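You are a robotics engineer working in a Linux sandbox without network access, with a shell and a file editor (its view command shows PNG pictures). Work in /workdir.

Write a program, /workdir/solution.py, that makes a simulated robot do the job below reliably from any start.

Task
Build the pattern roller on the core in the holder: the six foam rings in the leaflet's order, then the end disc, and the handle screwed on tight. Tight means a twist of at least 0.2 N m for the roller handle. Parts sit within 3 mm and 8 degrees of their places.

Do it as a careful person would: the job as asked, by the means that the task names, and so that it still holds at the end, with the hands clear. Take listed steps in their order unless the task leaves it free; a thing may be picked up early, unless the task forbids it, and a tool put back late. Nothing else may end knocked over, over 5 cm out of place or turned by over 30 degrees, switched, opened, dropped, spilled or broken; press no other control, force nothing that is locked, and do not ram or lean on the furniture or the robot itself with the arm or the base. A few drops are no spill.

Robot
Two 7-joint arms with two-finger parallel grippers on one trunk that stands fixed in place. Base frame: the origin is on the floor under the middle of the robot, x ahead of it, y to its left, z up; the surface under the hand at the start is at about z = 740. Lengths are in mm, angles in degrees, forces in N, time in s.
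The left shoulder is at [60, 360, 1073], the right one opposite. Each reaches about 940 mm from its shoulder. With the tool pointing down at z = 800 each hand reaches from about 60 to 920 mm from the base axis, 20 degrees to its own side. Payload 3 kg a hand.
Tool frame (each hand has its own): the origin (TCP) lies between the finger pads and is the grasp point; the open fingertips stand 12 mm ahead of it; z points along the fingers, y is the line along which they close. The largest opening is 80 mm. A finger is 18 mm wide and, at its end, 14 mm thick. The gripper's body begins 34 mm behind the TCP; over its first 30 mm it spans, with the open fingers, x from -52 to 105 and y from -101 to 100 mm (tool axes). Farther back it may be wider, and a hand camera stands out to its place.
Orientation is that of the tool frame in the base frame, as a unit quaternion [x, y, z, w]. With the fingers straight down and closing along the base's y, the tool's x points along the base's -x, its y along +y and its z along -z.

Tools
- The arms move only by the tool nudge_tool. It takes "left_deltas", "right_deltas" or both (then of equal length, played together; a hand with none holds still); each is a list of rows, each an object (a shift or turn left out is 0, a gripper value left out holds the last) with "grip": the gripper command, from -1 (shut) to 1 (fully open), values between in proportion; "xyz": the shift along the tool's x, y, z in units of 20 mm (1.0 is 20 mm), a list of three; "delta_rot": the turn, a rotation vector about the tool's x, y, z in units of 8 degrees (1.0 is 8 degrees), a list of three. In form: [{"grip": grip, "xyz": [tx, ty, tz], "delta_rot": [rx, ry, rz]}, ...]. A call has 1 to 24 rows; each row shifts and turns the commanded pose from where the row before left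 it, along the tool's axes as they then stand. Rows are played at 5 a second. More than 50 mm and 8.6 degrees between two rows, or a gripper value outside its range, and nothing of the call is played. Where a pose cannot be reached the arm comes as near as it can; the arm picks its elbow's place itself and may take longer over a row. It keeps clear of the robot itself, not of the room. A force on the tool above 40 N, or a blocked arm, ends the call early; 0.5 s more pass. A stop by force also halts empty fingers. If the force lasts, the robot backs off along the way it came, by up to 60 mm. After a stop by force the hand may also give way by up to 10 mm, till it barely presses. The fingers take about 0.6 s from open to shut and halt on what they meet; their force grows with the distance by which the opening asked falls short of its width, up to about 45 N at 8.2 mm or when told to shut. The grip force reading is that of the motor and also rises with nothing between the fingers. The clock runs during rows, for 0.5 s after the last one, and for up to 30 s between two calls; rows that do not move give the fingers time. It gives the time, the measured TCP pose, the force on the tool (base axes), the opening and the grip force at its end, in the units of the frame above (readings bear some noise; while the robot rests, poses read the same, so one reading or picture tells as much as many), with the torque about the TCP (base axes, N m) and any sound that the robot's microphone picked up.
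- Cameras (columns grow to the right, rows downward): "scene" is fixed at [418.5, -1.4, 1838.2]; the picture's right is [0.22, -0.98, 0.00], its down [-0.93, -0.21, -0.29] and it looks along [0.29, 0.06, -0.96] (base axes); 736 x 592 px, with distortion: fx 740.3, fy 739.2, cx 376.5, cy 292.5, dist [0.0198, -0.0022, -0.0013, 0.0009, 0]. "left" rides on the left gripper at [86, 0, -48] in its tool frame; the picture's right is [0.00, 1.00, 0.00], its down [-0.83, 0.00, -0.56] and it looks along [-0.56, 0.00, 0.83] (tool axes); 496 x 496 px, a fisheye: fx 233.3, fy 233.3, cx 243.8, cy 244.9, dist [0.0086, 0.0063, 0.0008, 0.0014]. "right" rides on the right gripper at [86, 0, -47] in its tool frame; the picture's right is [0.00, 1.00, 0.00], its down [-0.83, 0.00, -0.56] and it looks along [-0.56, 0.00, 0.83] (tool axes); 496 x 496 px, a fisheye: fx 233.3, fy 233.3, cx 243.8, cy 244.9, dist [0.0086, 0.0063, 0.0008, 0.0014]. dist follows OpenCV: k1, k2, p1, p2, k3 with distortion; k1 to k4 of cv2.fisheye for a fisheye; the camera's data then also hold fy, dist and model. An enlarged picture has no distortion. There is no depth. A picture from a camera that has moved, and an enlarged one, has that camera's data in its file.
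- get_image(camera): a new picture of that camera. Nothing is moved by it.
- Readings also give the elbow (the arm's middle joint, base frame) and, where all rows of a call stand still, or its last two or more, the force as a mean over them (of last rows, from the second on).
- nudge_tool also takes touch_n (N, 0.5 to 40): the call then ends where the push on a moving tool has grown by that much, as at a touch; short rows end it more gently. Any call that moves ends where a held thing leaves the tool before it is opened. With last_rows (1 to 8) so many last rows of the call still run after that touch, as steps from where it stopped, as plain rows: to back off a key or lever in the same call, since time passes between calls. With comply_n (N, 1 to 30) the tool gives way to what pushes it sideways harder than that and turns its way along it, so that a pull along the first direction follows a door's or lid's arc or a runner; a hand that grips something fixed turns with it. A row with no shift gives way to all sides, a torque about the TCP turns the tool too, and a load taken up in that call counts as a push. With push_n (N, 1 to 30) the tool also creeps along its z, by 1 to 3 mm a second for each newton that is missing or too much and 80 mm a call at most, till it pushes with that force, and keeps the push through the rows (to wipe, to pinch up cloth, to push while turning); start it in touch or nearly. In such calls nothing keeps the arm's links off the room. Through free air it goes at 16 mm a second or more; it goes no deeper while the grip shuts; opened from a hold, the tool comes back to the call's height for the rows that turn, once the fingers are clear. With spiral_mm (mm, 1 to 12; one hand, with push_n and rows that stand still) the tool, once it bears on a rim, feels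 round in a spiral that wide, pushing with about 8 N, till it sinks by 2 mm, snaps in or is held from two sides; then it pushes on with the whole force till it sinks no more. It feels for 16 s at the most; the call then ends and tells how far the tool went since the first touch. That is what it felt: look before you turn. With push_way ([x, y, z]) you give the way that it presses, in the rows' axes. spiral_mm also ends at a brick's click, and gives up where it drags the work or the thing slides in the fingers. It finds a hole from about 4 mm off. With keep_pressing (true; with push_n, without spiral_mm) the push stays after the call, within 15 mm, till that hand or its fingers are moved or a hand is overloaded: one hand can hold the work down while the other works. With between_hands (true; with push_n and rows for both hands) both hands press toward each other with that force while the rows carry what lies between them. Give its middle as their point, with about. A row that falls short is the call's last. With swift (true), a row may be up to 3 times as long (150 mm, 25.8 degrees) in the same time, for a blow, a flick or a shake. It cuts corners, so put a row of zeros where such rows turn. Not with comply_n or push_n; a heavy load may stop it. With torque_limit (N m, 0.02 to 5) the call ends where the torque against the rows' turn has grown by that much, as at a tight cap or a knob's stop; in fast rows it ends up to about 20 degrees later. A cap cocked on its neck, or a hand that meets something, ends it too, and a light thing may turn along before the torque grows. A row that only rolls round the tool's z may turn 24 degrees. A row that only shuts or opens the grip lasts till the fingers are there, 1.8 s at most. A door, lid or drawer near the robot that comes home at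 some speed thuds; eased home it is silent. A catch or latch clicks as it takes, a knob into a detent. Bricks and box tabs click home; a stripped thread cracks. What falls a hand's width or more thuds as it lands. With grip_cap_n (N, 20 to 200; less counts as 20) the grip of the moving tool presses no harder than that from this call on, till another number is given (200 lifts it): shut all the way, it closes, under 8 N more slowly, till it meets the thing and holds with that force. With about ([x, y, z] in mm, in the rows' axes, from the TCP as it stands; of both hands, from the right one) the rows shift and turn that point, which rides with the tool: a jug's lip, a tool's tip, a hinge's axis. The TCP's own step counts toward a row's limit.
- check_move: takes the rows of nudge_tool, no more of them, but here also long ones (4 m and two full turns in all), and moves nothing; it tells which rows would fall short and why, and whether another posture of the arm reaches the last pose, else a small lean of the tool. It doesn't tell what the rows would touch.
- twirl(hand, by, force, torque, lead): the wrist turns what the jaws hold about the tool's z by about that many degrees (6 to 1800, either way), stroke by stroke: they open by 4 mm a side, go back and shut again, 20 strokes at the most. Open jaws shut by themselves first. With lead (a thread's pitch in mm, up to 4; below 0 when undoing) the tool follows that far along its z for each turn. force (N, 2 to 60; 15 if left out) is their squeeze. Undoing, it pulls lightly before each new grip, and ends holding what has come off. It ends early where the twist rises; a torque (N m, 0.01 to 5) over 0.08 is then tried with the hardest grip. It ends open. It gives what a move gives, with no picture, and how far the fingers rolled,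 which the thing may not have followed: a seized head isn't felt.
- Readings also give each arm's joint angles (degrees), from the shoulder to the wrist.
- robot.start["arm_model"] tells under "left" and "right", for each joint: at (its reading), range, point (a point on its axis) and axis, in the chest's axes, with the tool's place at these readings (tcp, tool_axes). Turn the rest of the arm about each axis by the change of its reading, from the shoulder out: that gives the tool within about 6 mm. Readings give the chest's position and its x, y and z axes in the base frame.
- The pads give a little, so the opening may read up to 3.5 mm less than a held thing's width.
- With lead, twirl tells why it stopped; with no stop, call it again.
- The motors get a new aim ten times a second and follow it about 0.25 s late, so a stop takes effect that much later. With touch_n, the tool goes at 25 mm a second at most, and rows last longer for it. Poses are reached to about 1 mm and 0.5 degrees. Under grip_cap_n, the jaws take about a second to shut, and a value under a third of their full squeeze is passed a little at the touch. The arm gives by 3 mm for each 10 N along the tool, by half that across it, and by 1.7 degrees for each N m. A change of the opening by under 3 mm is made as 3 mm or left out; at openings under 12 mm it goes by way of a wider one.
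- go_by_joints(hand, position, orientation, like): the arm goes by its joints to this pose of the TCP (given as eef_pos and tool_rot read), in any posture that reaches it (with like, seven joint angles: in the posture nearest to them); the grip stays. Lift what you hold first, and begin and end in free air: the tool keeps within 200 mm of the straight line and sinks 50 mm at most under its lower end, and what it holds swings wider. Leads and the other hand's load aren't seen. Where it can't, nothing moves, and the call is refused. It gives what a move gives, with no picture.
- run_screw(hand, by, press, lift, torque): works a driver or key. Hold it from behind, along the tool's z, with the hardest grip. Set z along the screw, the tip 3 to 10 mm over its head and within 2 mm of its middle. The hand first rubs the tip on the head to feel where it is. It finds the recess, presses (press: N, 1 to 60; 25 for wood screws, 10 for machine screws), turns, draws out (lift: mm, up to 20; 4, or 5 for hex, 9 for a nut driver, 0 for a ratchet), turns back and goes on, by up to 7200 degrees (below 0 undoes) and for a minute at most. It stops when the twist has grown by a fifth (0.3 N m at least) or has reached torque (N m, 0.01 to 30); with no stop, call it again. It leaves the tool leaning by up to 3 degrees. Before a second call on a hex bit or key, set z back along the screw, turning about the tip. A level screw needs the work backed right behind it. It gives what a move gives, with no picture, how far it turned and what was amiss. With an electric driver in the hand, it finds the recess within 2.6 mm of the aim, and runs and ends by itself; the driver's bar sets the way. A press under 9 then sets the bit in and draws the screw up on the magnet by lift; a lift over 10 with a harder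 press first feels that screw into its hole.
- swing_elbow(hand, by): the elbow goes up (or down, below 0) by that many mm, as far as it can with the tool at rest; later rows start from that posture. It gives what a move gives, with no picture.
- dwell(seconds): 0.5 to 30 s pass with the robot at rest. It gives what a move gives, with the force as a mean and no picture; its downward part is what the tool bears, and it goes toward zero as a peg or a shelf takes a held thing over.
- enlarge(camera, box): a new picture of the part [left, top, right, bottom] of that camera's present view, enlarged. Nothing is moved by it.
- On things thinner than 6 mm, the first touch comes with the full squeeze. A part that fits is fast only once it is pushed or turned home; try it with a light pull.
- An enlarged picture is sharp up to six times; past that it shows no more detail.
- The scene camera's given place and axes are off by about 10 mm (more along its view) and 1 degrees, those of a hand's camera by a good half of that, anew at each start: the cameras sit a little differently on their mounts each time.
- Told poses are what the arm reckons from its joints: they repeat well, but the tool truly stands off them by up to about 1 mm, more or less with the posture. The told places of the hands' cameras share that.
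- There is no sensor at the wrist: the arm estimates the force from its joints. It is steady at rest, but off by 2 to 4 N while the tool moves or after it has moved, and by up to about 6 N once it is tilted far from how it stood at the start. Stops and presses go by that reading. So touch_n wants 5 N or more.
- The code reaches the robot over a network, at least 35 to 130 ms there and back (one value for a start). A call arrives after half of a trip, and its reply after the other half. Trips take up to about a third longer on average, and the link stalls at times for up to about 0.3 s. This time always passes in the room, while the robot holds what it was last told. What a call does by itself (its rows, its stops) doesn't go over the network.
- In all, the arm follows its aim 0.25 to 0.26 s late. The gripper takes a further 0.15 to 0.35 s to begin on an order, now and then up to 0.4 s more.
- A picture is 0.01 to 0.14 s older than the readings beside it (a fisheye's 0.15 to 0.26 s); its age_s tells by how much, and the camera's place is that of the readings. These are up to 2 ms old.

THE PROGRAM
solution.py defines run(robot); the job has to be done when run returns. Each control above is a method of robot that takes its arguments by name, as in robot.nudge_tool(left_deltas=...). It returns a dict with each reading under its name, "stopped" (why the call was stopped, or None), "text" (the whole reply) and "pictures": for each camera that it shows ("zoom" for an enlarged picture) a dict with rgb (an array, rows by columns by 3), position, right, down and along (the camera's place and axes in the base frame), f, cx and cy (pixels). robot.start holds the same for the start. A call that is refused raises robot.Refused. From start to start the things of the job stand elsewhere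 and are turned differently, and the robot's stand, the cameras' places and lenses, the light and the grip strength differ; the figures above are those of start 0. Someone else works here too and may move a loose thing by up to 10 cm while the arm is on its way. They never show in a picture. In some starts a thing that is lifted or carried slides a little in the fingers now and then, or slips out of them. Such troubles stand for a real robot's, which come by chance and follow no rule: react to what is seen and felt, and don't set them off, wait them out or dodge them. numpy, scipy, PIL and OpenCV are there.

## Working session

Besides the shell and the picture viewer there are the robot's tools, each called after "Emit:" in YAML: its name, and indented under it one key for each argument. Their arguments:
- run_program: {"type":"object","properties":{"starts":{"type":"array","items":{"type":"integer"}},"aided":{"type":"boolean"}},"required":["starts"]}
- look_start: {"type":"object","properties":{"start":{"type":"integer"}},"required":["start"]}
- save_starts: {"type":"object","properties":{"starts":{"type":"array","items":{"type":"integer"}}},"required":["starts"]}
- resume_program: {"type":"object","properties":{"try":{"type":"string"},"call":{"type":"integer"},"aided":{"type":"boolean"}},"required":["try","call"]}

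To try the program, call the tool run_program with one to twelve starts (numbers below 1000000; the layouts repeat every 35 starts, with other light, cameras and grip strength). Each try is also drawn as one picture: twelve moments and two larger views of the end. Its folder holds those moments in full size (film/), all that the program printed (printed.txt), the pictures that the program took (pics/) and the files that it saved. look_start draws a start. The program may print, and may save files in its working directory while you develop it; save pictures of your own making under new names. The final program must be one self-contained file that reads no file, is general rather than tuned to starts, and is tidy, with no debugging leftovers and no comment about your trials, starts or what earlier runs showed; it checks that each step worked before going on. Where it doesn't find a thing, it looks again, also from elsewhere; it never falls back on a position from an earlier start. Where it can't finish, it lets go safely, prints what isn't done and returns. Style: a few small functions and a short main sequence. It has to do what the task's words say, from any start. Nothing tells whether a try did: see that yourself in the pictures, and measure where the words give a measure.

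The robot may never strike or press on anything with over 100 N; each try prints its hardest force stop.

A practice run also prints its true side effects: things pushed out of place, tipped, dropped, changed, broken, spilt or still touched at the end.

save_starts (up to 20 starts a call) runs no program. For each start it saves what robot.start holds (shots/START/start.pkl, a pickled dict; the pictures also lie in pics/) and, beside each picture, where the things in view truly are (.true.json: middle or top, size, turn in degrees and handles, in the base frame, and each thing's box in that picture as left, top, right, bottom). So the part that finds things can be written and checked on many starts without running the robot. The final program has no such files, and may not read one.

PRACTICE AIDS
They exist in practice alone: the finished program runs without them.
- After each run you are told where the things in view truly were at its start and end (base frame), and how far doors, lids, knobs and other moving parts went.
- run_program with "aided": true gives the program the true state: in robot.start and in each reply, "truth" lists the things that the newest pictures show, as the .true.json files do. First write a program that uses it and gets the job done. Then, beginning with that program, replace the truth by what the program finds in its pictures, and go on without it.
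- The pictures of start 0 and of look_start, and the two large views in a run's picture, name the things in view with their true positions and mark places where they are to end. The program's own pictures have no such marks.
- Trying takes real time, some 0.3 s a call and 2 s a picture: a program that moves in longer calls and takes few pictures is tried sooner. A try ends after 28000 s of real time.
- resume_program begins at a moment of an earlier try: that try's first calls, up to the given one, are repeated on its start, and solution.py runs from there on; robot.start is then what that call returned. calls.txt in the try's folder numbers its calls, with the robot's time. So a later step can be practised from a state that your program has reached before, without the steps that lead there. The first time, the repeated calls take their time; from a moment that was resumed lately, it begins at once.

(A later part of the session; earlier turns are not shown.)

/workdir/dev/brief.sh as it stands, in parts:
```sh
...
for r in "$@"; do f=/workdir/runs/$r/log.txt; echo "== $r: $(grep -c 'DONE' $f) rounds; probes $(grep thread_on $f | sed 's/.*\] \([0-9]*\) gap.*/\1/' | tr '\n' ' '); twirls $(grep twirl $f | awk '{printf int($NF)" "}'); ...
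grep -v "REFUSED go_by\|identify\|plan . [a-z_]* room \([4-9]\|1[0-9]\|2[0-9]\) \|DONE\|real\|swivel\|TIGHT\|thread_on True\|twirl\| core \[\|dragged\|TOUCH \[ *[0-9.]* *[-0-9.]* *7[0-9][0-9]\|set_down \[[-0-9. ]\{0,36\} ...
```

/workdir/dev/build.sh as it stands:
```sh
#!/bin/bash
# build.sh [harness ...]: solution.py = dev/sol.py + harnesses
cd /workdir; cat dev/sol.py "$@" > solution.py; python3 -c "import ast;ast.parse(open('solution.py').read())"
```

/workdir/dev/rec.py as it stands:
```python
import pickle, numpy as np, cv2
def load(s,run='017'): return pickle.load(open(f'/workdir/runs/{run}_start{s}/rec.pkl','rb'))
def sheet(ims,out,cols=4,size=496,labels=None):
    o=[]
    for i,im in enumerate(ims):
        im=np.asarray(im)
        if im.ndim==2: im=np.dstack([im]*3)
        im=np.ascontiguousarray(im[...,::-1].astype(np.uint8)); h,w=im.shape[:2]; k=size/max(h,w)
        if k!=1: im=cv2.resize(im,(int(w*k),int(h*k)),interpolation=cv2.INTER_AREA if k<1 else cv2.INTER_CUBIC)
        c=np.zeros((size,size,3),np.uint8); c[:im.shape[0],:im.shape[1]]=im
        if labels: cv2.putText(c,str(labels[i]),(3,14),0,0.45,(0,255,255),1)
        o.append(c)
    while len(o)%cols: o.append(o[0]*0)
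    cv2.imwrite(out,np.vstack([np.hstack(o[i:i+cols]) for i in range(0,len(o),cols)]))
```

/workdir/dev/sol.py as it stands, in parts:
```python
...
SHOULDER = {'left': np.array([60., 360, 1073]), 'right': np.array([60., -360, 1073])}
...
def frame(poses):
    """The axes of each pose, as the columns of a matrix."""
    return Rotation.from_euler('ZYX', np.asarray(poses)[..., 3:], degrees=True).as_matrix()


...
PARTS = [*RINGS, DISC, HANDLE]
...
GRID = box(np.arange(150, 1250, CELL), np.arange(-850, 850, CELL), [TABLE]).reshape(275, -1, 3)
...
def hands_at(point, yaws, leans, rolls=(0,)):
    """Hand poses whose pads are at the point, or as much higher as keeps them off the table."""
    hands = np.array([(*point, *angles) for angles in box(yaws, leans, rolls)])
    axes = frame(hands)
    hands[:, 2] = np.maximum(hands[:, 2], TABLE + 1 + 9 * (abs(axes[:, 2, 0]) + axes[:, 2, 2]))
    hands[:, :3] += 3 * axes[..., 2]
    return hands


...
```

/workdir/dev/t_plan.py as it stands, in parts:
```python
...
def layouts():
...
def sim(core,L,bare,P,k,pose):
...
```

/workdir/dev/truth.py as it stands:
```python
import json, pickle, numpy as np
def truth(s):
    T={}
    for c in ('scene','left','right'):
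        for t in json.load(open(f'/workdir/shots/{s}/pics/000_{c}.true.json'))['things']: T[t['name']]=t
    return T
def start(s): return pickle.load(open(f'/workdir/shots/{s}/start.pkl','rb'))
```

```bash
cd /workdir && sed 's/  */ /g; s/{.position.*} //' runs/045_start134/log.txt | cut -c1-165 | awk '$1>140 && $1<270'; grep -n "^[0-9]* 18[0-9]\|^ *[0-9]* *18[0-9]" runs/045_start134/calls.txt | cut -c1-200; echo; sed 's/  */ /g; s/{.position.*} //' runs/045_start106/log.txt | cut -c1-165 | awk '$1>230 && $1<320'; echo;  sed 's/  */ /g; s/{.position.*} //' runs/045_start115/log.txt | cut -c1-205 | grep thread_on;  sed 's/  */ /g; s/{.position.*} //' runs/045_start118/log.txt | cut -c1-205 | grep thread_on
```

```text
 156 thread_on True orange ring l lean -10 true off [ 1.2 -0.7 0.6 -0.2 0. ] gauge 0.0 probes [-4.9] 1 gap 52.4
 165 identify far yellow ring [ 791.1 -172.8 749. -19.2 0. ] sup 0.83 err [ 2.1 -0.8 0. -16.2]
 165 identify far yellow ring [ 788. -173. 749. -0.9 0. ] sup 0.95 err [-1. -1. 0. 2.1]
 165 DONE 2 yellow ring
 165 plan r put_on_core room 22 pick [787, -173, 754, 0, -10, 0] put [760, 49, 932, 1, -10, 0]
 183 identify close yellow ring [ 790.5 -171.4 749. -4.3 0. ] sup 0.97 err [ 1.5 0.6 0. -1.3]
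 183 plan r put_on_core room 22 pick [790, -171, 754, 0, -10, 0] put [760, 49, 932, 4, -10, 0]
 189 nudge_tool right {} -> the force on the tool passed its limit at 40 N (the readings are from after the stop) [ 790.2 -171.8 754.2] F [ 0.6 1.1 -1.4] 
 189 take FAILED [ 0.2 -0.4 -0.2 0.3 0.5 -0.3] gap 63.8
 198 identify far yellow ring [ 791.3 -171.5 749. -22.5 0. ] sup 0.77 err [ 1.3 -1.5 0. -19.5]
 198 identify far yellow ring [ 788.7 -171.6 749. -93.5 0. ] sup 0.97 err [-1.3 -1.6 0. -0.5]
 198 DONE 2 yellow ring
 198 plan r put_on_core room 22 pick [788, -171, 754, -30, -10, 0] put [761, 48, 932, 64, -10, 0]
 217 identify close yellow ring [ 791.3 -170.9 749. -92.7 0. ] sup 0.89 err [ 1.3 -0.9 0. 0.3]
 217 plan r put_on_core room 22 pick [791, -171, 754, -30, -10, 0] put [761, 48, 932, 63, -10, 0]
 226 nudge_tool right {} -> the held thing left the tool [ 790.1 -172.6 1080.4] F [ 0.2 -0.7 -0.9] 
 226 set_down [ -0.7 -2. 326. -0.3 0. 0.1] gap 42.0
 234 identify far yellow ring [ 789.8 -173.9 749. -1.3 0. ] sup 0.92 err [ 1.8 -0.9 0. 7.7]
 234 identify far yellow ring [ 786.8 -173.8 749. -7.9 0. ] sup 0.95 err [-1.2 -0.8 0. 1.1]
 234 DONE 2 yellow ring
 234 plan r put_on_core room 22 pick [786, -174, 754, 50, -10, 0] put [761, 48, 932, 58, -10, 0]
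 252 identify close yellow ring [ 788.3 -172.5 749. -8.4 0. ] sup 0.97 err [0.3 0.5 0. 0.6]
 252 plan r put_on_core room 22 pick [788, -173, 754, 50, -10, 0] put [761, 48, 932, 59, -10, 0]
114:114 183.3 s nudge_tool
115:115 183.4 s get_image
116:116 183.5 s enlarge
117:117 184.7 s nudge_tool
118:118 188.1 s nudge_tool
119:119 189.2 s nudge_tool
180:180 290.6 s nudge_tool
181:181 290.7 s get_image
182:182 290.8 s get_image
183:183 290.9 s enlarge
184:184 291.2 s get_image
185:185 291.3 s get_image
186:186 291.4 s enlarge
187:187 291.6 s get_image
188:188 291.8 s enlarge
189:189 292.0 s get_image

 256 thread_on True green ring r lean -28 true off [ 1.3 -1. -0.2 -1. 0. ] gauge 0.0 probes [-3.9] 1 gap 52.1
 264 identify far blue ring [749.9 472. 749. 24. 0. ] sup 0.93 err [ 1.9 -2. 0. 1. ]
 264 identify far blue ring [749.4 469.8 749. 17.1 0. ] sup 0.94 err [ 1.4 -4.2 0. -5.9]
 264 DONE 4 blue ring
 264 plan l put_on_core room 22 pick [750, 472, 753, -10, 0, 0] put [661, 99, 931, -34, 0, 0]
 281 identify close blue ring [674.5 463.4 766. 0. 0. ] sup 0.28 err [-158.5 -16.6 17. -30. ]
 285 approach FAILED blue ring
 291 identify far blue ring [835.7 477.9 749. 28.5 0. ] sup 0.93 err [ 2.7 -2.1 0. -1.5]
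 291 DONE 4 blue ring
 291 plan l put_on_core room 22 pick [835, 478, 754, -20, -10, 0] put [661, 98, 932, 41, -10, 0]
 308 identify close blue ring [833.7 480. 749. 28.4 0. ] sup 0.86 err [ 0.7 -0. 0. -1.6]
 308 plan l put_on_core room 22 pick [833, 480, 754, -20, -10, 0] put [661, 98, 932, 41, -10, 0]

 102 thread_on True red ring r lean 0 true off [1.7 0.9 0.1 3.9 1. ] gauge 0.0 probes [21.1 -5.8] 2 gap 52.3
 182 thread_on True orange ring l lean 0 true off [ 1.6 0.4 -1.1 0.5 0. ] gauge 0.0 probes [21.2 21.9 21.5 -6.2] 4 gap 52.1
 245 thread_on True yellow ring r lean 30 true off [ 1.8 1. 0.7 -0.1 0. ] gauge 0.0 probes [20. 20.8 20.3 -6.6] 4 gap 52.1
 297 thread_on True green ring l lean -20 true off [ 1.6 -1.2 -0.4 -1.4 0. ] gauge 0.0 probes [-7.5] 1 gap 52.1
 347 thread_on True blue ring l lean 0 true off [1.2 0.8 0.2 1. 0. ] gauge 0.0 probes [-7.7] 1 gap 52.1
 409 thread_on True purple ring r lean 0 true off [ 1. 1.4 -0.1 0.3 0. ] gauge 0.0 probes [20.8 21. 21. -0.1] 4 gap 52.1
 563 thread_on True end disc l lean 0 true off [ 1.5 0.5 -3.1 -0.1 0. ] gauge 0.0 probes [5.5 5.8 5.5 2.9 6.8 2.9 5.6 5.4 5.7 6.8 6.2 5.6 6.5 6.3] 16 gap 45.4
 716 thread_on True handle l lean 0 true off [ 0.9 1.2 0. -1.8 0. ] gauge 0.0 probes [0.2] 1 gap 28.6
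 120 thread_on True red ring r lean 0 true off [-2.2 3. -0.1 0.6 0. ] gauge 0.0 probes [21.7 21.7 22.4 22.4 22.2 19.8 -5.7] 7 gap 52.0
 206 thread_on True orange ring l lean 0 true off [-1. 1.2 0.4 0.9 0. ] gauge 0.0 probes [-7.9] 1 gap 52.0
 260 thread_on True yellow ring l lean -28 true off [-1. 0.9 -0.2 2.2 0. ] gauge 0.0 probes [-4.9] 1 gap 52.0
 311 thread_on True green ring r lean -10 true off [-1.1 1.5 0.2 2. 0. ] gauge 0.0 probes [-4.7] 1 gap 52.0
 363 thread_on True blue ring l lean 10 true off [-0.8 1.2 0.8 0.8 0. ] gauge 0.0 probes [-4.7] 1 gap 52.0
 433 thread_on True purple ring r lean 10 true off [-1. 1.5 0.4 -0.2 0. ] gauge 0.0 probes [20. 20.7 20.4 21.5 19.9 -0.5] 6 gap 52.0
 502 thread_on True end disc l lean 0 true off [-1.5 1.4 0.3 -1.8 0. ] gauge 0.0 probes [ 2.3 2.8 2.4 2.8 2.8 -0.5] 6 gap 45.6
 600 thread_on True handle l lean 0 true off [-0.5 1.2 -0.4 0.1 1. ] gauge -0.1 probes [0.2] 1 gap 28.8
```

```bash
cd /workdir && grep -H "passed its limit" runs/0[34]*/log.txt | sed 's/  */ /g' | cut -c1-220 | tail; python3 - <<'E'
import pickle
R=pickle.load(open('/workdir/runs/045_start134/replies.pkl','rb'))
for r in R:
    if 182<r[0]<191: print(r[:5]); print(r[6]['text'][:900]); print()
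E
ls runs/045_start134/film | head -20
```

```text
runs/041_start3/log.txt:1386 nudge_tool left {} -> the force on the tool passed its limit at 42 N (the readings are from after the stop) [662.7 214. 841.6] F [-4.3 0.6 0.3] 
runs/041_start7/log.txt:1463 nudge_tool left {} -> the force on the tool passed its limit at 45 N (the readings are from after the stop) [686.3 46.3 941. ] F [-2.5 5.4 3.2] 
runs/045_start134/log.txt: 189 nudge_tool right {} -> the force on the tool passed its limit at 40 N (the readings are from after the stop) [ 790.2 -171.8 754.2] F [ 0.6 1.1 -1.4] 
(183.3, 'nudge_tool', 'right', {'touch_n': 8}, 16)
clock: 183.3
left_eef_pos: [450.2, 400.2, 1160.0]
left_tool_rot: [0.338, 0.926, -0.057, 0.161]
left_contact_force: [2.3, 2.8, 0.5]
left_ft_torque: [-0.22, 0.08, 0.05]
left_finger_gap: 80.0
left_gripper_force: 0.0
left_joint angles: [-11.8, -38.2, -0.2, 145.2, 17.3, 61.6, -58.8]
left_elbow: [-68.0, 333.9, 1371.9]
right_eef_pos: [787.4, -174.1, 813.7]
right_tool_rot: [0.0, 0.996, 0.001, 0.088]
right_contact_force: [0.6, 0.7, -1.0]
right_ft_torque: [-0.21, 0.0, 0.04]
right_finger_gap: 80.0
right_gripper_force: 0.0
right_joint angles: [15.3, 50.4, -0.8, 83.8, -3.1, 36.1, 17.1]
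right_elbow: [346.2, -283.0, 1210.9]
right joints allow a turn about the tool's z of: [120.0, -250.0]
chest position: [-0.0, -0.1, 1073.1]
chest axes: [[1.0, 0.0, 0.0], [0.0, 1.0, 0.0], [0.0, 0.0, 1.0]]

(184.7, 'nudge_tool', 'right', {}, 1)
clock: 184.7
left_eef_pos: [450.2, 400.2, 1160.0]
left_tool_rot: [0.338, 0.926, -0.057, 0.161]
left_contact_force: [2.3, 2.8, 0.5]
left_mean force: [2.27, 2.68, 0.52]
left_ft_torque: [-0.2, 0.08, 0.06]
left_finger_gap: 80.0
left_gripper_force: 0.0
left_joint angles: [-11.8, -38.2, -0.2, 145.2, 17.3, 61.6, -58.8]
left_elbow: [-68.0, 333.9, 1371.9]
right_eef_pos: [787.3, -174.1, 813.7]
right_tool_rot: [0.0, 0.996, 0.001, 0.088]
right_contact_force: [0.7, 0.7, -1.0]
right_mean force: [0.7, 0.72, -1.06]
right_ft_torque: [-0.21, 0.01, 0.04]
right_finger_gap: 70.0
right_gripper_force: 0.0
right_joint angles: [15.3, 50.4, -0.8, 83.8, -3.1, 36.1, 17.1]
right_elbow: [346.2, -283.0, 1210.9]
right joints allow a turn about the tool's z of: [120.0, -250.0]
chest position: [-0.0, -0.1, 1073.1]
chest axes: [[1.0, 0.0, 0.0], [0.0, 1.0, 0.0], [0.0, 0.0, 1.0]]

(188.1, 'nudge_tool', 'right', {'touch_n': 8}, 6)
clock: 188.1
left_eef_pos: [450.2, 400.2, 1160.0]
left_tool_rot: [0.338, 0.926, -0.057, 0.161]
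left_contact_force: [2.0, 2.5, 0.7]
left_ft_torque: [-0.07, 0.05, 0.03]
left_finger_gap: 80.0
left_gripper_force: 0.1
left_joint angles: [-11.8, -38.2, -0.2, 145.2, 17.3, 61.6, -58.8]
left_elbow: [-68.0, 333.9, 1371.9]
right_eef_pos: [790.2, -171.7, 754.5]
right_tool_rot: [0.0, 0.996, 0.001, 0.088]
right_contact_force: [1.4, 1.2, 1.0]
right_ft_torque: [-0.08, 0.09, -0.21]
right_finger_gap: 70.0
right_gripper_force: 0.1
right_joint angles: [15.4, 58.0, -0.9, 79.4, -3.1, 32.9, 17.5]
right_elbow: [361.1, -278.0, 1170.4]
right joints allow a turn about the tool's z of: [120.0, -250.0]
chest position: [-0.0, -0.1, 1073.1]
chest axes: [[1.0, 0.0, 0.0], [0.0, 1.0, 0.0], [0.0, 0.0, 1.0]]

(189.2, 'nudge_tool', 'right', {}, 1)
clock: 189.2
left_eef_pos: [450.2, 400.3, 1159.9]
left_tool_rot: [0.338, 0.926, -0.057, 0.161]
left_contact_force: [2.4, 1.8, 0.5]
left_mean force: [2.11, 2.61, 0.55]
left_ft_torque: [-0.01, 0.16, 0.03]
left_finger_gap: 80.0
left_gripper_force: 0.0
left_joint angles: [-11.8, -38.2, -0.2, 145.2, 17.3, 61.6, -58.8]
left_elbow: [-68.0, 333.9, 1371.9]
right_eef_pos: [790.2, -171.8, 754.2]
right_tool_rot: [-0.002, 0.997, -0.002, 0.083]
right_contact_force: [0.6, 1.1, -1.4]
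right_mean force: [0.54, 0.44, 1.98]
right_ft_torque: [-0.18, 0.13, -0.04]
right_finger_gap: 63.8
right_gripper_force: 0.0
right_joint angles: [15.4, 58.3, -0.9, 78.7, -3.2, 33.9, 17.3]
right_elbow: [361.0, -278.0, 1169.0]
right joints allow a turn about the tool's z of: [120.0, -250.0]
chest position: [-0.0, -0.0, 1073.1]
chest axes: [[1.0, 0.0, 0.0], [0.0, 1.0, -0.0001], [0.0, 0.0001, 1.0]]
stops so far: 1, the hardest at

(190.4, 'nudge_tool', 'right', {}, 1)
clock: 190.4
left_eef_pos: [450.2, 400.2, 1160.0]
left_tool_rot: [0.338, 0.926, -0.057, 0.161]
left_contact_force: [2.0, 1.8, 0.4]
left_mean force: [2.16, 1.88, 0.39]
left_ft_torque: [-0.02, 0.14, 0.03]
left_finger_gap: 80.0
left_gripper_force: 0.2
left_joint angles: [-11.8, -38.2, -0.2, 145.2, 17.3, 61.6, -58.8]
left_elbow: [-68.0, 333.9, 1371.9]
right_eef_pos: [790.1, -172.0, 754.1]
right_tool_rot: [-0.002, 0.996, 0.0, 0.087]
right_contact_force: [0.8, 0.7, -1.6]
right_mean force: [0.67, 0.68, -1.48]
right_ft_torque: [-0.1, 0.16, -0.2]
right_finger_gap: 69.8
right_gripper_force: 0.1
right_joint angles: [15.4, 58.1, -0.9, 79.3, -3.2, 33.0, 17.3]
right_elbow: [360.9, -277.9, 1169.9]
right joints allow a turn about the tool's z of: [120.0, -250.0]
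chest position: [-0.0, -0.1, 1073.1]
chest axes: [[1.0, 0.0, 0.0], [0.0, 1.0, 0.0], [0.0, 0.0, 1.0]]
stops so far: 1, the hardest at 40 N

00_0s.png
01_26s.png
02_62s.png
03_98s.png
04_130s.png
05_193s.png
06_241s.png
07_335s.png
08_428s.png
09_552s.png
10_828s.png
11_899s.png
```

```bash
cd /workdir && sed -i 's/np.maximum(hands\[:, 2\], TABLE + 1 + 9/np.maximum(hands[:, 2], TABLE + 2 + 9/' dev/sol.py && grep -n "TABLE + 2 + 9" dev/sol.py && cat dev/t_plan.py && python3 - <<'E'
import pickle,numpy as np
np.set_printoptions(suppress=True,precision=0,linewidth=200)
L=pickle.load(open('/workdir/tmp/layouts.pkl','rb'))
print(type(L)); x=L[0]; print(x)
E
```

```text
645:    hands[:, 2] = np.maximum(hands[:, 2], TABLE + 2 + 9 * (abs(axes[:, 2, 0]) + axes[:, 2, 2]))
import sys,time,os; sys.path.insert(0,'dev')
from rec import *
from truth import *
from sol import *
from t_survey import calibrate, NAME
class R: pass
def layouts():
    if os.path.exists('tmp/layouts.pkl'): return pickle.load(open('tmp/layouts.pkl','rb'))
    out=[]
    for s in range(35):
        st=start(s); T=truth(s); get=lambda n:([t for k,t in T.items() if n in k]+[None])[0]
        pics=[calibrate(st['pictures'][c],np.array(st[c+'_eef_pos']),Rotation.from_quat(st[c+'_tool_rot']).as_matrix())[0] for c in ('left','right')]
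        bare=np.any([colour_maps(p,GRID)['teal'] for p in pics],0)
        core=np.r_[get('core')['centre'][:2],740,0,0,0] if get('core') else np.array([660.,0,740,0,0,0])
        P=[np.r_[get(n)['centre'],get(n)['yaw'],0,0] for n in [*NAME.values(),'disc']]
        h=get('handle'); P.append(np.r_[h['centre'],(h['yaw']+360)%360-180,-90,0])
        out.append((core,leaflet_pose(bare),bare,P))
    pickle.dump(out,open('tmp/layouts.pkl','wb')); return out
r=R(); r.start=start(0); arms=[Arm(r,s) for s in SHOULDER]
PARTS=[*RINGS,DISC,HANDLE]
def sim(core,L,bare,P,k,pose):
    part=PARTS[k]; o=[]
    for rnd in range(12):
        ob=np.vstack([placed_balls(LEAFLET,L)]+[[*p[:2],743,34 if j>5 else 28] for j,p in enumerate(P) if j>k])
        b=bare.copy()
        for p in P[:k]: b|=np.linalg.norm(GRID[...,:2]-p[:2],axis=-1)<45
        try: plan=choose(arms,Scene(core,part,pose,ob,free_spots(b)))
        except Stuck: return o+['STUCK'],-99
        o.append((plan.arm.side[0],round(plan.room),int(plan.pick[3]),int(plan.pick[4]),'>',int(plan.put[3]),int(plan.put[4]),plan.action.__name__[:4]))
        if plan.action is put_on_core: return o,min(a[1] for a in o)
        new=moved_with(pose,plan.pick,plan.put)
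        if plan.action is drag: o[-1]+=((new-pose)[:2].round(),)
        pose=new; pose[3]=(pose[3]+180)%360-180; pose[4:]=pose[4:].round()
    return o+['LOOP'],-99
if __name__=='__main__':
    t0=time.time()
    for s,(core,L,bare,P) in enumerate(layouts()):
        if sys.argv[1:] and str(s) not in sys.argv[1:]: continue
        for k in range(8):
            t=time.time(); o,m=sim(core,L,bare,P,k,P[k])
            if m<10 or len(o)>1+(k==7) or time.time()-t>8: print(s,PARTS[k].name,'core',core[:2],'at',P[k][[0,1,3]],*[' '.join(map(str,a)) if isinstance(a,tuple) else a for a in o],'%.0fs'%(time.time()-t),sep=' | ',flush=True)
    print(time.time()-t0)
    import resource; print(resource.getrusage(0).ru_maxrss/1e3,'MB')
<class 'list'>
(array([710.,  50., 740.,   0.,   0.,   0.]), array([910., 306., 740.,   0.,   0.,   0.]), array([[False, False, False, ..., False, False, False],
       [False, False, False, ..., False, False, False],
       [False, False, False, ..., False, False, False],
       ...,
       [False, False, False, ..., False, False, False],
       [False, False, False, ..., False, False, False],
       [False, False, False, ..., False, False, False]], shape=(275, 425)), [array([ 734., -202.,  749.,  -44.,    0.,    0.]), array([ 712.,  278.,  749., -137.,    0.,    0.]), array([ 814.,  186.,  749., -151.,    0.,    0.]), array([732., 393., 749., 155.,   0.,   0.]), array([654., 165., 749., -80.,   0.,   0.]), array([853.,  46., 749.,  41.,   0.,   0.]), array([ 683., -111.,  745.,  142.,    0.,    0.]), array([625.,  51., 753.,  60., -90.,   0.])])
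```

```bash
cd /workdir && python3 - <<'E'
import pickle,numpy as np,cv2
from PIL import Image
np.set_printoptions(suppress=True,precision=0,linewidth=200)
L=pickle.load(open('/workdir/tmp/layouts.pkl','rb'))
import collections
print(collections.Counter(tuple(l[0][:2]) for l in L))
for l in L: print(l[0][:2],(l[1]-l[0])[[0,1,3]],end=' ; ')
print()
rel=np.array([[p[:2]-l[0][:2] for p in l[3]] for l in L]); ab=np.array([[p[:2] for p in l[3]] for l in L])
print('rel range',rel.min((0,1)),rel.max((0,1)),'abs',ab.min((0,1)),ab.max((0,1)))
print('min dist to core',np.sort(np.linalg.norm(rel,axis=-1).ravel())[:10])
d=np.linalg.norm(rel[:,:,None]-rel[:,None],axis=-1)+1e3*np.eye(8); print('min pair',np.sort(d.min((1,2)))[:10])
im=np.full((1000,2000,3),255,np.uint8)
cols=[(220,0,0),(255,140,0),(200,200,0),(0,160,0),(0,0,255),(140,0,160),(120,80,30),(0,0,0)]
def px(p,o): return int(500-p[1])+o,int(500-p[0])
for l,r,a in zip(L,rel,ab):
    for k in range(8):
        cv2.circle(im,px(r[k],0),6,cols[k],-1); cv2.circle(im,px(a[k]-[700,50],1000),6,cols[k],-1)
    f=l[1][:2]-l[0][:2]; y=np.radians(l[1][3]); v=210*np.array([-np.sin(y),np.cos(y)])
    cv2.line(im,px(f-v,0),px(f+v,0),(150,150,150),1); f=l[1][:2]-[700,50]; cv2.line(im,px(f-v,1000),px(f+v,1000),(150,150,150),1)
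cv2.rectangle(im,px((40,55),0),px((-40,-55),0),(0,0,0),2)
Image.fromarray(im).resize((1400,700)).save('tmp/a.png')
E
```

```text
Counter({(np.float64(710.0), np.float64(50.0)): 5, (np.float64(660.0), np.float64(0.0)): 5, (np.float64(660.0), np.float64(100.0)): 4, (np.float64(660.0), np.float64(50.0)): 4, (np.float64(710.0), np.float64(150.0)): 3, (np.float64(710.0), np.float64(100.0)): 3, (np.float64(660.0), np.float64(150.0)): 2, (np.float64(660.0), np.float64(-50.0)): 2, (np.float64(710.0), np.float64(0.0)): 1, (np.float64(710.0), np.float64(-50.0)): 1, (np.float64(660.0), np.float64(-100.0)): 1, (np.float64(690.0), np.float64(50.0)): 1, (np.float64(690.0), np.float64(-150.0)): 1, (np.float64(660.0), np.float64(200.0)): 1, (np.float64(760.0), np.float64(50.0)): 1})
[710.  50.] [200. 256.   0.] ; [660. 100.] [222. 310. 356.] ; [660.  50.] [222. 276.   0.] ; [660. 150.] [174. 312. 352.] ; [660.  50.] [222. 304.   0.] ; [660. 100.] [142. 362. 358.] ; [710. 150.] [112. 364.  18.] ; [660.   0.] [206. 330.   0.] ; [710.  50.] [180. 280.   0.] ; [710.   0.] [208. 314.   0.] ; [660. 100.] [198. 202. 358.] ; [710. -50.] [108. 384. 346.] ; [710. 100.] [208. 298. 356.] ; [660.  50.] [158. 312.   4.] ; [660.   0.] [210. 214. 358.] ; [710.  50.] [216. 184. 356.] ; [ 660. -100.] [222. 214.   6.] ; [690.  50.] [-220. -248.  180.] ; [ 690. -150.] [-196. -312.  176.] ; [660.   0.] [210. 234.   0.] ; [660.   0.] [158. 334.   8.] ; [660. 150.] [190. 208.   2.] ; [660. 200.] [226. 218.   0.] ; [660. -50.] [166. 248.  10.] ; [660. 100.] [142. 386. 356.] ; [710. 150.] [116. 304. 354.] ; [710.  50.] [216. 188.   0.] ; [660. -50.] [202. 340. 354.] ; [660.   0.] [142. 338.   4.] ; [760.  50.] [206. 288.   0.] ; [710. 100.] [128. 342.   2.] ; [710.  50.] [196. 248. 352.] ; [710. 100.] [200. 226.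   0.] ; [710. 150.] [108. 348. 358.] ; [660.  50.] [206. 240.   4.] ; 
rel range [-239. -396.] [233. 398.] abs [ 430. -395.] [921. 548.]
min dist to core [81. 82. 83. 84. 85. 86. 86. 86. 87. 87.]
min pair [76. 80. 81. 87. 89. 90. 91. 91. 92. 93.]
```

View /workdir/tmp/a.png

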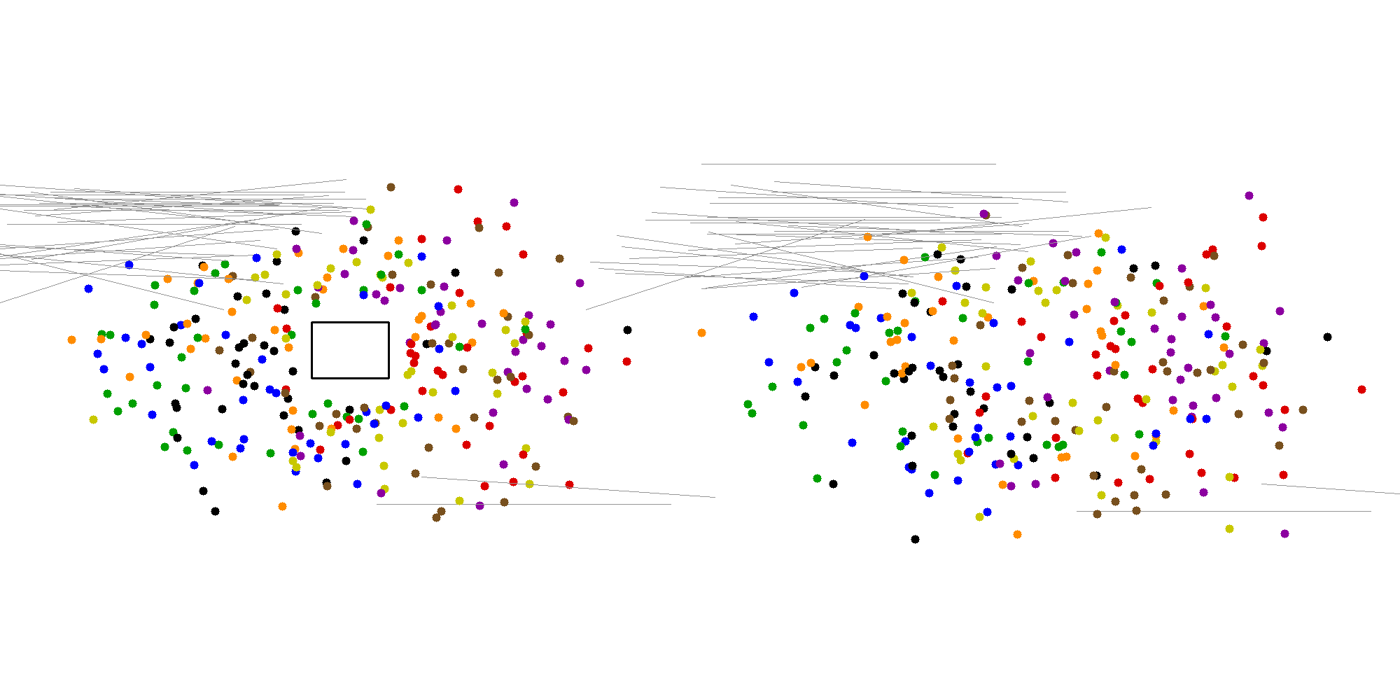

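```bash
cd /workdir && cat > dev/t_synth.py <<'E'
import sys; sys.path.insert(0,'dev')
from t_plan import *
np.set_printoptions(suppress=True,precision=0,linewidth=200)
LL=layouts()
def synth(seed):
    rng=np.random.default_rng(seed); core,L,bare,P0=LL[rng.integers(35)]
    L=L+np.r_[rng.normal(0,12,2),0,rng.normal(0,3),0,0]
    bare=bare.copy()
    for p in P0: bare|=np.linalg.norm(GRID[...,:2]-p[:2],axis=-1)<60
    P=[]
    for k in range(8):
        while True:
            c2,_,_,P2=LL[rng.integers(35)]; p=P2[k].copy(); p[:2]+=core[:2]-c2[:2]+rng.normal(0,25,2); p[3]=rng.uniform(-180,180)
            q=(p-L)[:3]@frame(L); r=40 if k==7 else 30
            if not(425<p[0]<925 and -420<p[1]<560): continue
            if -r-15<q[0]<193+r and abs(q[1])<210+r+5: continue
            if np.linalg.norm(np.maximum(abs(p[:2]-core[:2])-[40,55],0))<r+8: continue
            if any(np.linalg.norm((p-o)[:2])<80 for o in P): continue
            if min(np.linalg.norm(p[:2]-s[:2]) for s in SHOULDER.values())>875: continue
            break
        P.append(p); bare&=np.linalg.norm(GRID[...,:2]-p[:2],axis=-1)>30
    return core,L,bare,P
if __name__=='__main__':
    print('real max reach',np.sort([min(np.linalg.norm(p[:2]-s[:2]) for s in SHOULDER.values()) for l in LL for p in l[3]])[-8:])
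    for s in range(int(sys.argv[1]),int(sys.argv[2])):
        core,L,bare,P=synth(s); worst=99
        for k in range(8):
            t=time.time(); o,m=sim(core,L,bare,P,k,P[k]); worst=min(worst,m)
            if m<3: print(s,PARTS[k].name,'core',core[:2],'leaf',L[[0,1,3]],'at',P[k][[0,1,3]],*[' '.join(map(str,a)) if isinstance(a,tuple) else a for a in o[:4]+o[4:][-1:]],'%.0fs'%(time.time()-t),sep=' | ',flush=True)
        print('W',s,worst,flush=True)
E
dev/build.sh dev/h_log.py; cp dev/sol.py dev/sol_v9.py
OMP_NUM_THREADS=1 OPENBLAS_NUM_THREADS=1 nohup python3 dev/t_synth.py 0 200 > tmp/synth.out 2>&1 &
sleep 45; cat tmp/synth.out
```

```text
real max reach [850. 853. 854. 861. 862. 867. 870. 876.]
W 0 17
W 1 19
W 2 17
W 3 16
W 4 13
W 5 11
W 6 16
W 7 9
8 | yellow ring | core | [710. 150.] | leaf | [810. 438. 353.] | at | [ 835.  162. -110.] | l -4 75 8 > 45 8 drag [-20. -60.] | l 18 5 -16 > 5 -16 drag [-40. -60.] | l 20 340 0 > 750 0 put_ | 14s
W 8 -4
W 9 12
W 10 18
W 11 15
12 | handle | core | [660. 150.] | leaf | [863. 367.   4.] | at | [816.  10. -63.] | l -8 -38 -20 > 235 -20 move | r 22 -150 -20 > 0 70 move | l 21 0 0 > 0 0 put_ | 0s
W 12 -8
W 13 18
W 14 16
W 15 11
W 16 17
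17 | purple ring | core | [710. 150.] | leaf | [830. 448. 350.] | at | [ 873.  143. -172.] | l -5 75 24 > 45 24 drag [-40. -40.] | l 8 145 0 > 145 0 drag [-60. -60.] | l 20 250 10 > 362 10 put_ | 12s
W 17 -5
W 18 9
W 19 12
```

Emit:
run_program:
  starts: [122,123,124,125,126,128,129,132,133,135,136,137]
  aided: true

```text
start 122: the program ran to its end; ended at 1664 s after 856 calls; force stops 0; side effects: none; picture: runs/046_start122/film.png
truly, at the start (base frame, mm): dotted foam ring middle [634.0, 142.0, 749.0], turned -78.0 degrees; barred foam ring middle [578.0, -101.0, 749.0], turned -157.0 degrees; starred foam ring middle [754.0, -95.0, 749.0], turned -44.0 degrees; chequered foam ring middle [720.0, -200.0, 749.0], turned -89.0 degrees; speckled foam ring middle [536.0, 96.0, 749.0], turned 154.0 degrees; diamond foam ring middle [835.0, 127.0, 749.0], turned 70.0 degrees; end disc middle [586.0, 14.0, 745.0], turned 171.0 degrees; roller handle middle [719.0, -346.0, 753.0], turned 57.0 degrees; pattern roller leaflet middle [370.0, -197.0, 873.0], turned 90.0 degrees; roller core middle [690.0, 50.0, 852.0], turned 90.0 degrees
truly, at the end (base frame, mm): dotted foam ring middle [690.0, 51.0, 837.0], turned -2.0 degrees; barred foam ring middle [690.0, 51.0, 855.0], turned -92.0 degrees; starred foam ring middle [690.0, 51.0, 873.0], turned -2.0 degrees; chequered foam ring middle [690.0, 50.0, 891.0], turned -92.0 degrees; speckled foam ring middle [690.0, 50.0, 909.0], turned 178.0 degrees; diamond foam ring middle [690.0, 50.0, 927.0], turned -3.0 degrees; end disc middle [690.0, 50.0, 941.0], turned 177.0 degrees; roller handle middle [690.0, 50.0, 981.0], turned -30.0 degrees; pattern roller leaflet middle [370.0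, -197.0, 873.0], turned 90.0 degrees

start 123: the program ran to its end; ended at 926 s after 497 calls; force stops 1, the hardest at 40 N; side effects: none; picture: runs/046_start123/film.png
truly, at the start (base frame, mm): dotted foam ring middle [849.0, -253.0, 749.0], turned -90.0 degrees; barred foam ring middle [549.0, -72.0, 749.0], turned 56.0 degrees; starred foam ring middle [591.0, 217.0, 749.0], turned -123.0 degrees; chequered foam ring middle [712.0, -66.0, 749.0], turned -2.0 degrees; speckled foam ring middle [602.0, -174.0, 749.0], turned 65.0 degrees; diamond foam ring middle [633.0, 54.0, 749.0], turned -166.0 degrees; end disc middle [796.0, 18.0, 745.0], turned -13.0 degrees; roller handle middle [699.0, -260.0, 753.0], turned 63.0 degrees; roller core middle [690.0, -150.0, 852.0], turned 90.0 degrees; pattern roller leaflet middle [396.0, -454.0, 873.0], turned 85.0 degrees
truly, at the end (base frame, mm): dotted foam ring middle [690.0, -150.0, 837.0], turned 178.0 degrees; barred foam ring middle [690.0, -150.0, 855.0], turned 88.0 degrees; starred foam ring middle [690.0, -150.0, 873.0], turned -2.0 degrees; chequered foam ring middle [690.0, -150.0, 891.0], turned 88.0 degrees; speckled foam ring middle [690.0, -150.0, 909.0], turned 87.0 degrees; diamond foam ring middle [690.0, -150.0, 927.0], turned 177.0 degrees; end disc middle [690.0, -150.0, 941.0], turned -93.0 degrees; roller handle middle [690.0, -150.0, 981.0], turned -33.0 degrees; pattern roller leaflet middle [396.0, -454.0, 873.0], turned 85.0 degrees

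start 124: the program ran to its end; ended at 725 s after 362 calls; force stops 0; side effects: none; picture: runs/046_start124/film.png
truly, at the start (base frame, mm): dotted foam ring middle [525.0, -165.0, 749.0], turned -143.0 degrees; barred foam ring middle [548.0, 28.0, 749.0], turned 98.0 degrees; starred foam ring middle [861.0, -29.0, 749.0], turned -149.0 degrees; chequered foam ring middle [580.0, -77.0, 749.0], turned 100.0 degrees; speckled foam ring middle [647.0, 126.0, 749.0], turned -37.0 degrees; diamond foam ring middle [710.0, -255.0, 749.0], turned 37.0 degrees; end disc middle [670.0, -117.0, 745.0], turned -71.0 degrees; roller handle middle [535.0, 247.0, 753.0], turned 144.0 degrees; roller core middle [660.0, 0.0, 852.0], turned -90.0 degrees
truly, at the end (base frame, mm): dotted foam ring middle [660.0, 0.0, 837.0], turned -179.0 degrees; barred foam ring middle [660.0, 0.0, 855.0], turned 90.0 degrees; starred foam ring middle [660.0, 0.0, 873.0], turned -90.0 degrees; chequered foam ring middle [660.0, 0.0, 891.0], turned 90.0 degrees; speckled foam ring middle [660.0, 0.0, 909.0], turned 0.0 degrees; diamond foam ring middle [660.0, 0.0, 927.0], turned 90.0 degrees; end disc middle [660.0, 0.0, 941.0], turned -90.0 degrees; roller handle middle [660.0, 0.0, 981.0], turned -60.0 degrees

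start 125: the program ran to its end; ended at 708 s after 337 calls; force stops 0; side effects: none; picture: runs/046_start125/film.png
truly, at the start (base frame, mm): dotted foam ring middle [844.0, -182.0, 749.0], turned 68.0 degrees; barred foam ring middle [437.0, 97.0, 749.0], turned -145.0 degrees; starred foam ring middle [575.0, -42.0, 749.0], turned -140.0 degrees; chequered foam ring middle [725.0, 280.0, 749.0], turned -44.0 degrees; speckled foam ring middle [496.0, 223.0, 749.0], turned 74.0 degrees; diamond foam ring middle [697.0, -122.0, 749.0], turned -111.0 degrees; end disc middle [660.0, 187.0, 745.0], turned -25.0 degrees; roller handle middle [546.0, 74.0, 753.0], turned 74.0 degrees; roller core middle [660.0, 0.0, 852.0], turned -90.0 degrees
truly, at the end (base frame, mm): dotted foam ring middle [660.0, 0.0, 837.0], turned 0.0 degrees; barred foam ring middle [660.0, 0.0, 855.0], turned -179.0 degrees; starred foam ring middle [660.0, 0.0, 873.0], turned -179.0 degrees; chequered foam ring middle [660.0, 0.0, 891.0], turned -89.0 degrees; speckled foam ring middle [660.0, 0.0, 909.0], turned 90.0 degrees; diamond foam ring middle [660.0, 0.0, 927.0], turned -90.0 degrees; end disc middle [660.0, 0.0, 941.0], turned 0.0 degrees; roller handle middle [660.0, 0.0, 981.0], turned 36.0 degrees

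start 126: the program ran to its end; ended at 867 s after 426 calls; force stops 0; side effects: none; picture: runs/046_start126/film.png
truly, at the start (base frame, mm): dotted foam ring middle [664.0, -17.0, 749.0], turned 11.0 degrees; barred foam ring middle [762.0, 324.0, 749.0], turned 65.0 degrees; starred foam ring middle [543.0, 178.0, 749.0], turned -88.0 degrees; chequered foam ring middle [517.0, 383.0, 749.0], turned -176.0 degrees; speckled foam ring middle [739.0, 131.0, 749.0], turned -117.0 degrees; diamond foam ring middle [751.0, 16.0, 749.0], turned -134.0 degrees; end disc middle [791.0, -149.0, 745.0], turned 57.0 degrees; roller handle middle [667.0, 273.0, 753.0], turned 11.0 degrees; roller core middle [660.0, 150.0, 852.0], turned -90.0 degrees
truly, at the end (base frame, mm): dotted foam ring middle [660.0, 150.0, 837.0], turned 0.0 degrees; barred foam ring middle [660.0, 150.0, 855.0], turned 90.0 degrees; starred foam ring middle [660.0, 150.0, 873.0], turned -90.0 degrees; chequered foam ring middle [660.0, 150.0, 891.0], turned 179.0 degrees; speckled foam ring middle [660.0, 150.0, 909.0], turned 179.0 degrees; diamond foam ring middle [660.0, 150.0, 927.0], turned -91.0 degrees; end disc middle [660.0, 150.0, 941.0], turned 89.0 degrees; roller handle middle [660.0, 150.0, 981.0], turned -24.0 degrees

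start 128: the program ran to its end; ended at 797 s after 411 calls; force stops 0; side effects: none; picture: runs/046_start128/film.png
truly, at the start (base frame, mm): dotted foam ring middle [615.0, -286.0, 749.0], turned 90.0 degrees; barred foam ring middle [508.0, 118.0, 749.0], turned 38.0 degrees; starred foam ring middle [679.0, -196.0, 749.0], turned -121.0 degrees; chequered foam ring middle [584.0, 261.0, 749.0], turned 6.0 degrees; speckled foam ring middle [581.0, -101.0, 749.0], turned -33.0 degrees; diamond foam ring middle [731.0, -99.0, 749.0], turned 158.0 degrees; end disc middle [599.0, 43.0, 745.0], turned 63.0 degrees; roller handle middle [817.0, -69.0, 753.0], turned 38.0 degrees; roller core middle [660.0, -50.0, 852.0], turned -90.0 degrees
truly, at the end (base frame, mm): dotted foam ring middle [660.0, -50.0, 837.0], turned 91.0 degrees; barred foam ring middle [660.0, -50.0, 855.0], turned 91.0 degrees; starred foam ring middle [660.0, -50.0, 873.0], turned -179.0 degrees; chequered foam ring middle [660.0, -50.0, 891.0], turned 1.0 degrees; speckled foam ring middle [659.0, -50.0, 909.0], turned -90.0 degrees; diamond foam ring middle [660.0, -50.0, 927.0], turned 0.0 degrees; end disc middle [660.0, -50.0, 941.0], turned 90.0 degrees; roller handle middle [660.0, -50.0, 981.0], turned -83.0 degrees

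start 129: the program ran to its end; ended at 864 s after 425 calls; force stops 0; side effects: none; picture: runs/046_start129/film.png
truly, at the start (base frame, mm): dotted foam ring middle [797.0, -147.0, 749.0], turned -89.0 degrees; barred foam ring middle [682.0, 392.0, 749.0], turned -61.0 degrees; starred foam ring middle [753.0, 147.0, 749.0], turned 71.0 degrees; chequered foam ring middle [665.0, -56.0, 749.0], turned 167.0 degrees; speckled foam ring middle [514.0, 182.0, 749.0], turned -4.0 degrees; diamond foam ring middle [658.0, -136.0, 749.0], turned -11.0 degrees; end disc middle [521.0, -12.0, 745.0], turned 93.0 degrees; roller handle middle [670.0, 252.0, 753.0], turned -38.0 degrees; roller core middle [660.0, 100.0, 852.0], turned -90.0 degrees
truly, at the end (base frame, mm): dotted foam ring middle [660.0, 100.0, 837.0], turned -90.0 degrees; barred foam ring middle [660.0, 100.0, 855.0], turned -90.0 degrees; starred foam ring middle [660.0, 100.0, 873.0], turned 90.0 degrees; chequered foam ring middle [660.0, 100.0, 891.0], turned 90.0 degrees; speckled foam ring middle [660.0, 100.0, 909.0], turned 0.0 degrees; diamond foam ring middle [660.0, 100.0, 927.0], turned 0.0 degrees; end disc middle [660.0, 100.0, 941.0], turned 90.0 degrees; roller handle middle [660.0, 100.0, 981.0], turned 6.0 degrees

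start 132: the program ran to its end; ended at 696 s after 347 calls; force stops 0; side effects: none; picture: runs/046_start132/film.png
truly, at the start (base frame, mm): dotted foam ring middle [602.0, -153.0, 749.0], turned -56.0 degrees; barred foam ring middle [547.0, 34.0, 749.0], turned 94.0 degrees; starred foam ring middle [445.0, -206.0, 749.0], turned -91.0 degrees; chequered foam ring middle [522.0, 215.0, 749.0], turned 60.0 degrees; speckled foam ring middle [723.0, -176.0, 749.0], turned 84.0 degrees; diamond foam ring middle [769.0, -42.0, 749.0], turned -40.0 degrees; end disc middle [466.0, -17.0, 745.0], turned 107.0 degrees; roller handle middle [671.0, 208.0, 753.0], turned -153.0 degrees; roller core middle [660.0, -50.0, 852.0], turned -90.0 degrees
truly, at the end (base frame, mm): dotted foam ring middle [660.0, -50.0, 837.0], turned -93.0 degrees; barred foam ring middle [660.0, -50.0, 855.0], turned 87.0 degrees; starred foam ring middle [660.0, -50.0, 873.0], turned -93.0 degrees; chequered foam ring middle [660.0, -50.0, 891.0], turned 87.0 degrees; speckled foam ring middle [660.0, -50.0, 909.0], turned 87.0 degrees; diamond foam ring middle [660.0, -50.0, 927.0], turned -3.0 degrees; end disc middle [660.0, -50.0, 941.0], turned 86.0 degrees; roller handle middle [660.0, -50.0, 981.0], turned -24.0 degrees

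start 133: the program ran to its end; ended at 841 s after 393 calls; force stops 0; side effects: none; picture: runs/046_start133/film.png
truly, at the start (base frame, mm): dotted foam ring middle [750.0, -57.0, 749.0], turned -30.0 degrees; barred foam ring middle [622.0, 315.0, 749.0], turned -140.0 degrees; starred foam ring middle [701.0, -250.0, 749.0], turned 69.0 degrees; chequered foam ring middle [840.0, -23.0, 749.0], turned -136.0 degrees; speckled foam ring middle [602.0, -150.0, 749.0], turned -103.0 degrees; diamond foam ring middle [509.0, 71.0, 749.0], turned 123.0 degrees; end disc middle [835.0, -184.0, 745.0], turned -146.0 degrees; roller handle middle [641.0, 164.0, 753.0], turned -75.0 degrees; roller core middle [660.0, 0.0, 852.0], turned -90.0 degrees
truly, at the end (base frame, mm): dotted foam ring middle [660.0, 0.0, 837.0], turned 0.0 degrees; barred foam ring middle [660.0, 0.0, 855.0], turned 1.0 degrees; starred foam ring middle [660.0, 0.0, 873.0], turned -179.0 degrees; chequered foam ring middle [660.0, 0.0, 891.0], turned -90.0 degrees; speckled foam ring middle [659.0, 0.0, 909.0], turned -90.0 degrees; diamond foam ring middle [659.0, 0.0, 927.0], turned 90.0 degrees; end disc middle [659.0, 0.0, 941.0], turned 180.0 degrees; roller handle middle [660.0, 0.0, 981.0], turned -18.0 degrees

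start 135: the program ran to its end; ended at 861 s after 435 calls; force stops 0; side effects: none; picture: runs/046_start135/film.png
truly, at the start (base frame, mm): dotted foam ring middle [770.0, 204.0, 749.0], turned 72.0 degrees; barred foam ring middle [759.0, -2.0, 749.0], turned -99.0 degrees; starred foam ring middle [552.0, 182.0, 749.0], turned -86.0 degrees; chequered foam ring middle [700.0, 341.0, 749.0], turned -17.0 degrees; speckled foam ring middle [683.0, 452.0, 749.0], turned 119.0 degrees; diamond foam ring middle [695.0, -206.0, 749.0], turned -14.0 degrees; end disc middle [628.0, 80.0, 745.0], turned 106.0 degrees; roller handle middle [675.0, 247.0, 753.0], turned -111.0 degrees; roller core middle [710.0, 100.0, 852.0], turned -90.0 degrees
truly, at the end (base frame, mm): dotted foam ring middle [710.0, 100.0, 837.0], turned 87.0 degrees; barred foam ring middle [710.0, 100.0, 855.0], turned 177.0 degrees; starred foam ring middle [710.0, 100.0, 873.0], turned -93.0 degrees; chequered foam ring middle [710.0, 100.0, 891.0], turned -93.0 degrees; speckled foam ring middle [710.0, 100.0, 909.0], turned 177.0 degrees; diamond foam ring middle [710.0, 100.0, 927.0], turned 177.0 degrees; end disc middle [710.0, 100.0, 941.0], turned 86.0 degrees; roller handle middle [710.0, 100.0, 981.0], turned 155.0 degrees

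start 136: the program ran to its end; ended at 768 s after 390 calls; force stops 0; side effects: none; picture: runs/046_start136/film.png
truly, at the start (base frame, mm): dotted foam ring middle [706.0, -36.0, 749.0], turned 111.0 degrees; barred foam ring middle [829.0, 258.0, 749.0], turned 15.0 degrees; starred foam ring middle [585.0, 9.0, 749.0], turned -96.0 degrees; chequered foam ring middle [656.0, 285.0, 749.0], turned -162.0 degrees; speckled foam ring middle [844.0, -52.0, 749.0], turned -109.0 degrees; diamond foam ring middle [748.0, -139.0, 749.0], turned 165.0 degrees; end disc middle [470.0, -73.0, 745.0], turned 156.0 degrees; roller handle middle [617.0, 145.0, 753.0], turned 44.0 degrees; roller core middle [710.0, 50.0, 852.0], turned -90.0 degrees
truly, at the end (base frame, mm): dotted foam ring middle [710.0, 50.0, 837.0], turned 0.0 degrees; barred foam ring middle [710.0, 50.0, 855.0], turned 0.0 degrees; starred foam ring middle [710.0, 50.0, 873.0], turned -90.0 degrees; chequered foam ring middle [710.0, 50.0, 891.0], turned -180.0 degrees; speckled foam ring middle [710.0, 50.0, 909.0], turned -90.0 degrees; diamond foam ring middle [710.0, 50.0, 927.0], turned 180.0 degrees; end disc middle [710.0, 50.0, 941.0], turned 180.0 degrees; roller handle middle [710.0, 50.0, 981.0], turned -30.0 degrees

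start 137: the program ran to its end; ended at 1096 s after 520 calls; force stops 0; side effects: none; picture: runs/046_start137/film.png
truly, at the start (base frame, mm): dotted foam ring middle [516.0, -92.0, 749.0], turned 97.0 degrees; barred foam ring middle [714.0, 188.0, 749.0], turned 63.0 degrees; starred foam ring middle [847.0, 205.0, 749.0], turned -7.0 degrees; chequered foam ring middle [648.0, 447.0, 749.0], turned -69.0 degrees; speckled foam ring middle [806.0, 316.0, 749.0], turned -39.0 degrees; diamond foam ring middle [799.0, 29.0, 749.0], turned -136.0 degrees; end disc middle [609.0, -219.0, 745.0], turned 131.0 degrees; roller handle middle [552.0, 106.0, 753.0], turned -26.0 degrees; roller core middle [710.0, 100.0, 852.0], turned -90.0 degrees
truly, at the end (base frame, mm): dotted foam ring middle [710.0, 100.0, 837.0], turned 87.0 degrees; barred foam ring middle [710.0, 100.0, 855.0], turned 177.0 degrees; starred foam ring middle [710.0, 100.0, 873.0], turned -3.0 degrees; chequered foam ring middle [710.0, 100.0, 891.0], turned -93.0 degrees; speckled foam ring middle [710.0, 100.0, 909.0], turned -93.0 degrees; diamond foam ring middle [710.0, 100.0, 927.0], turned 177.0 degrees; end disc middle [710.0, 100.0, 941.0], turned -3.0 degrees; roller handle middle [710.0, 100.0, 981.0], turned -30.0 degrees
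```

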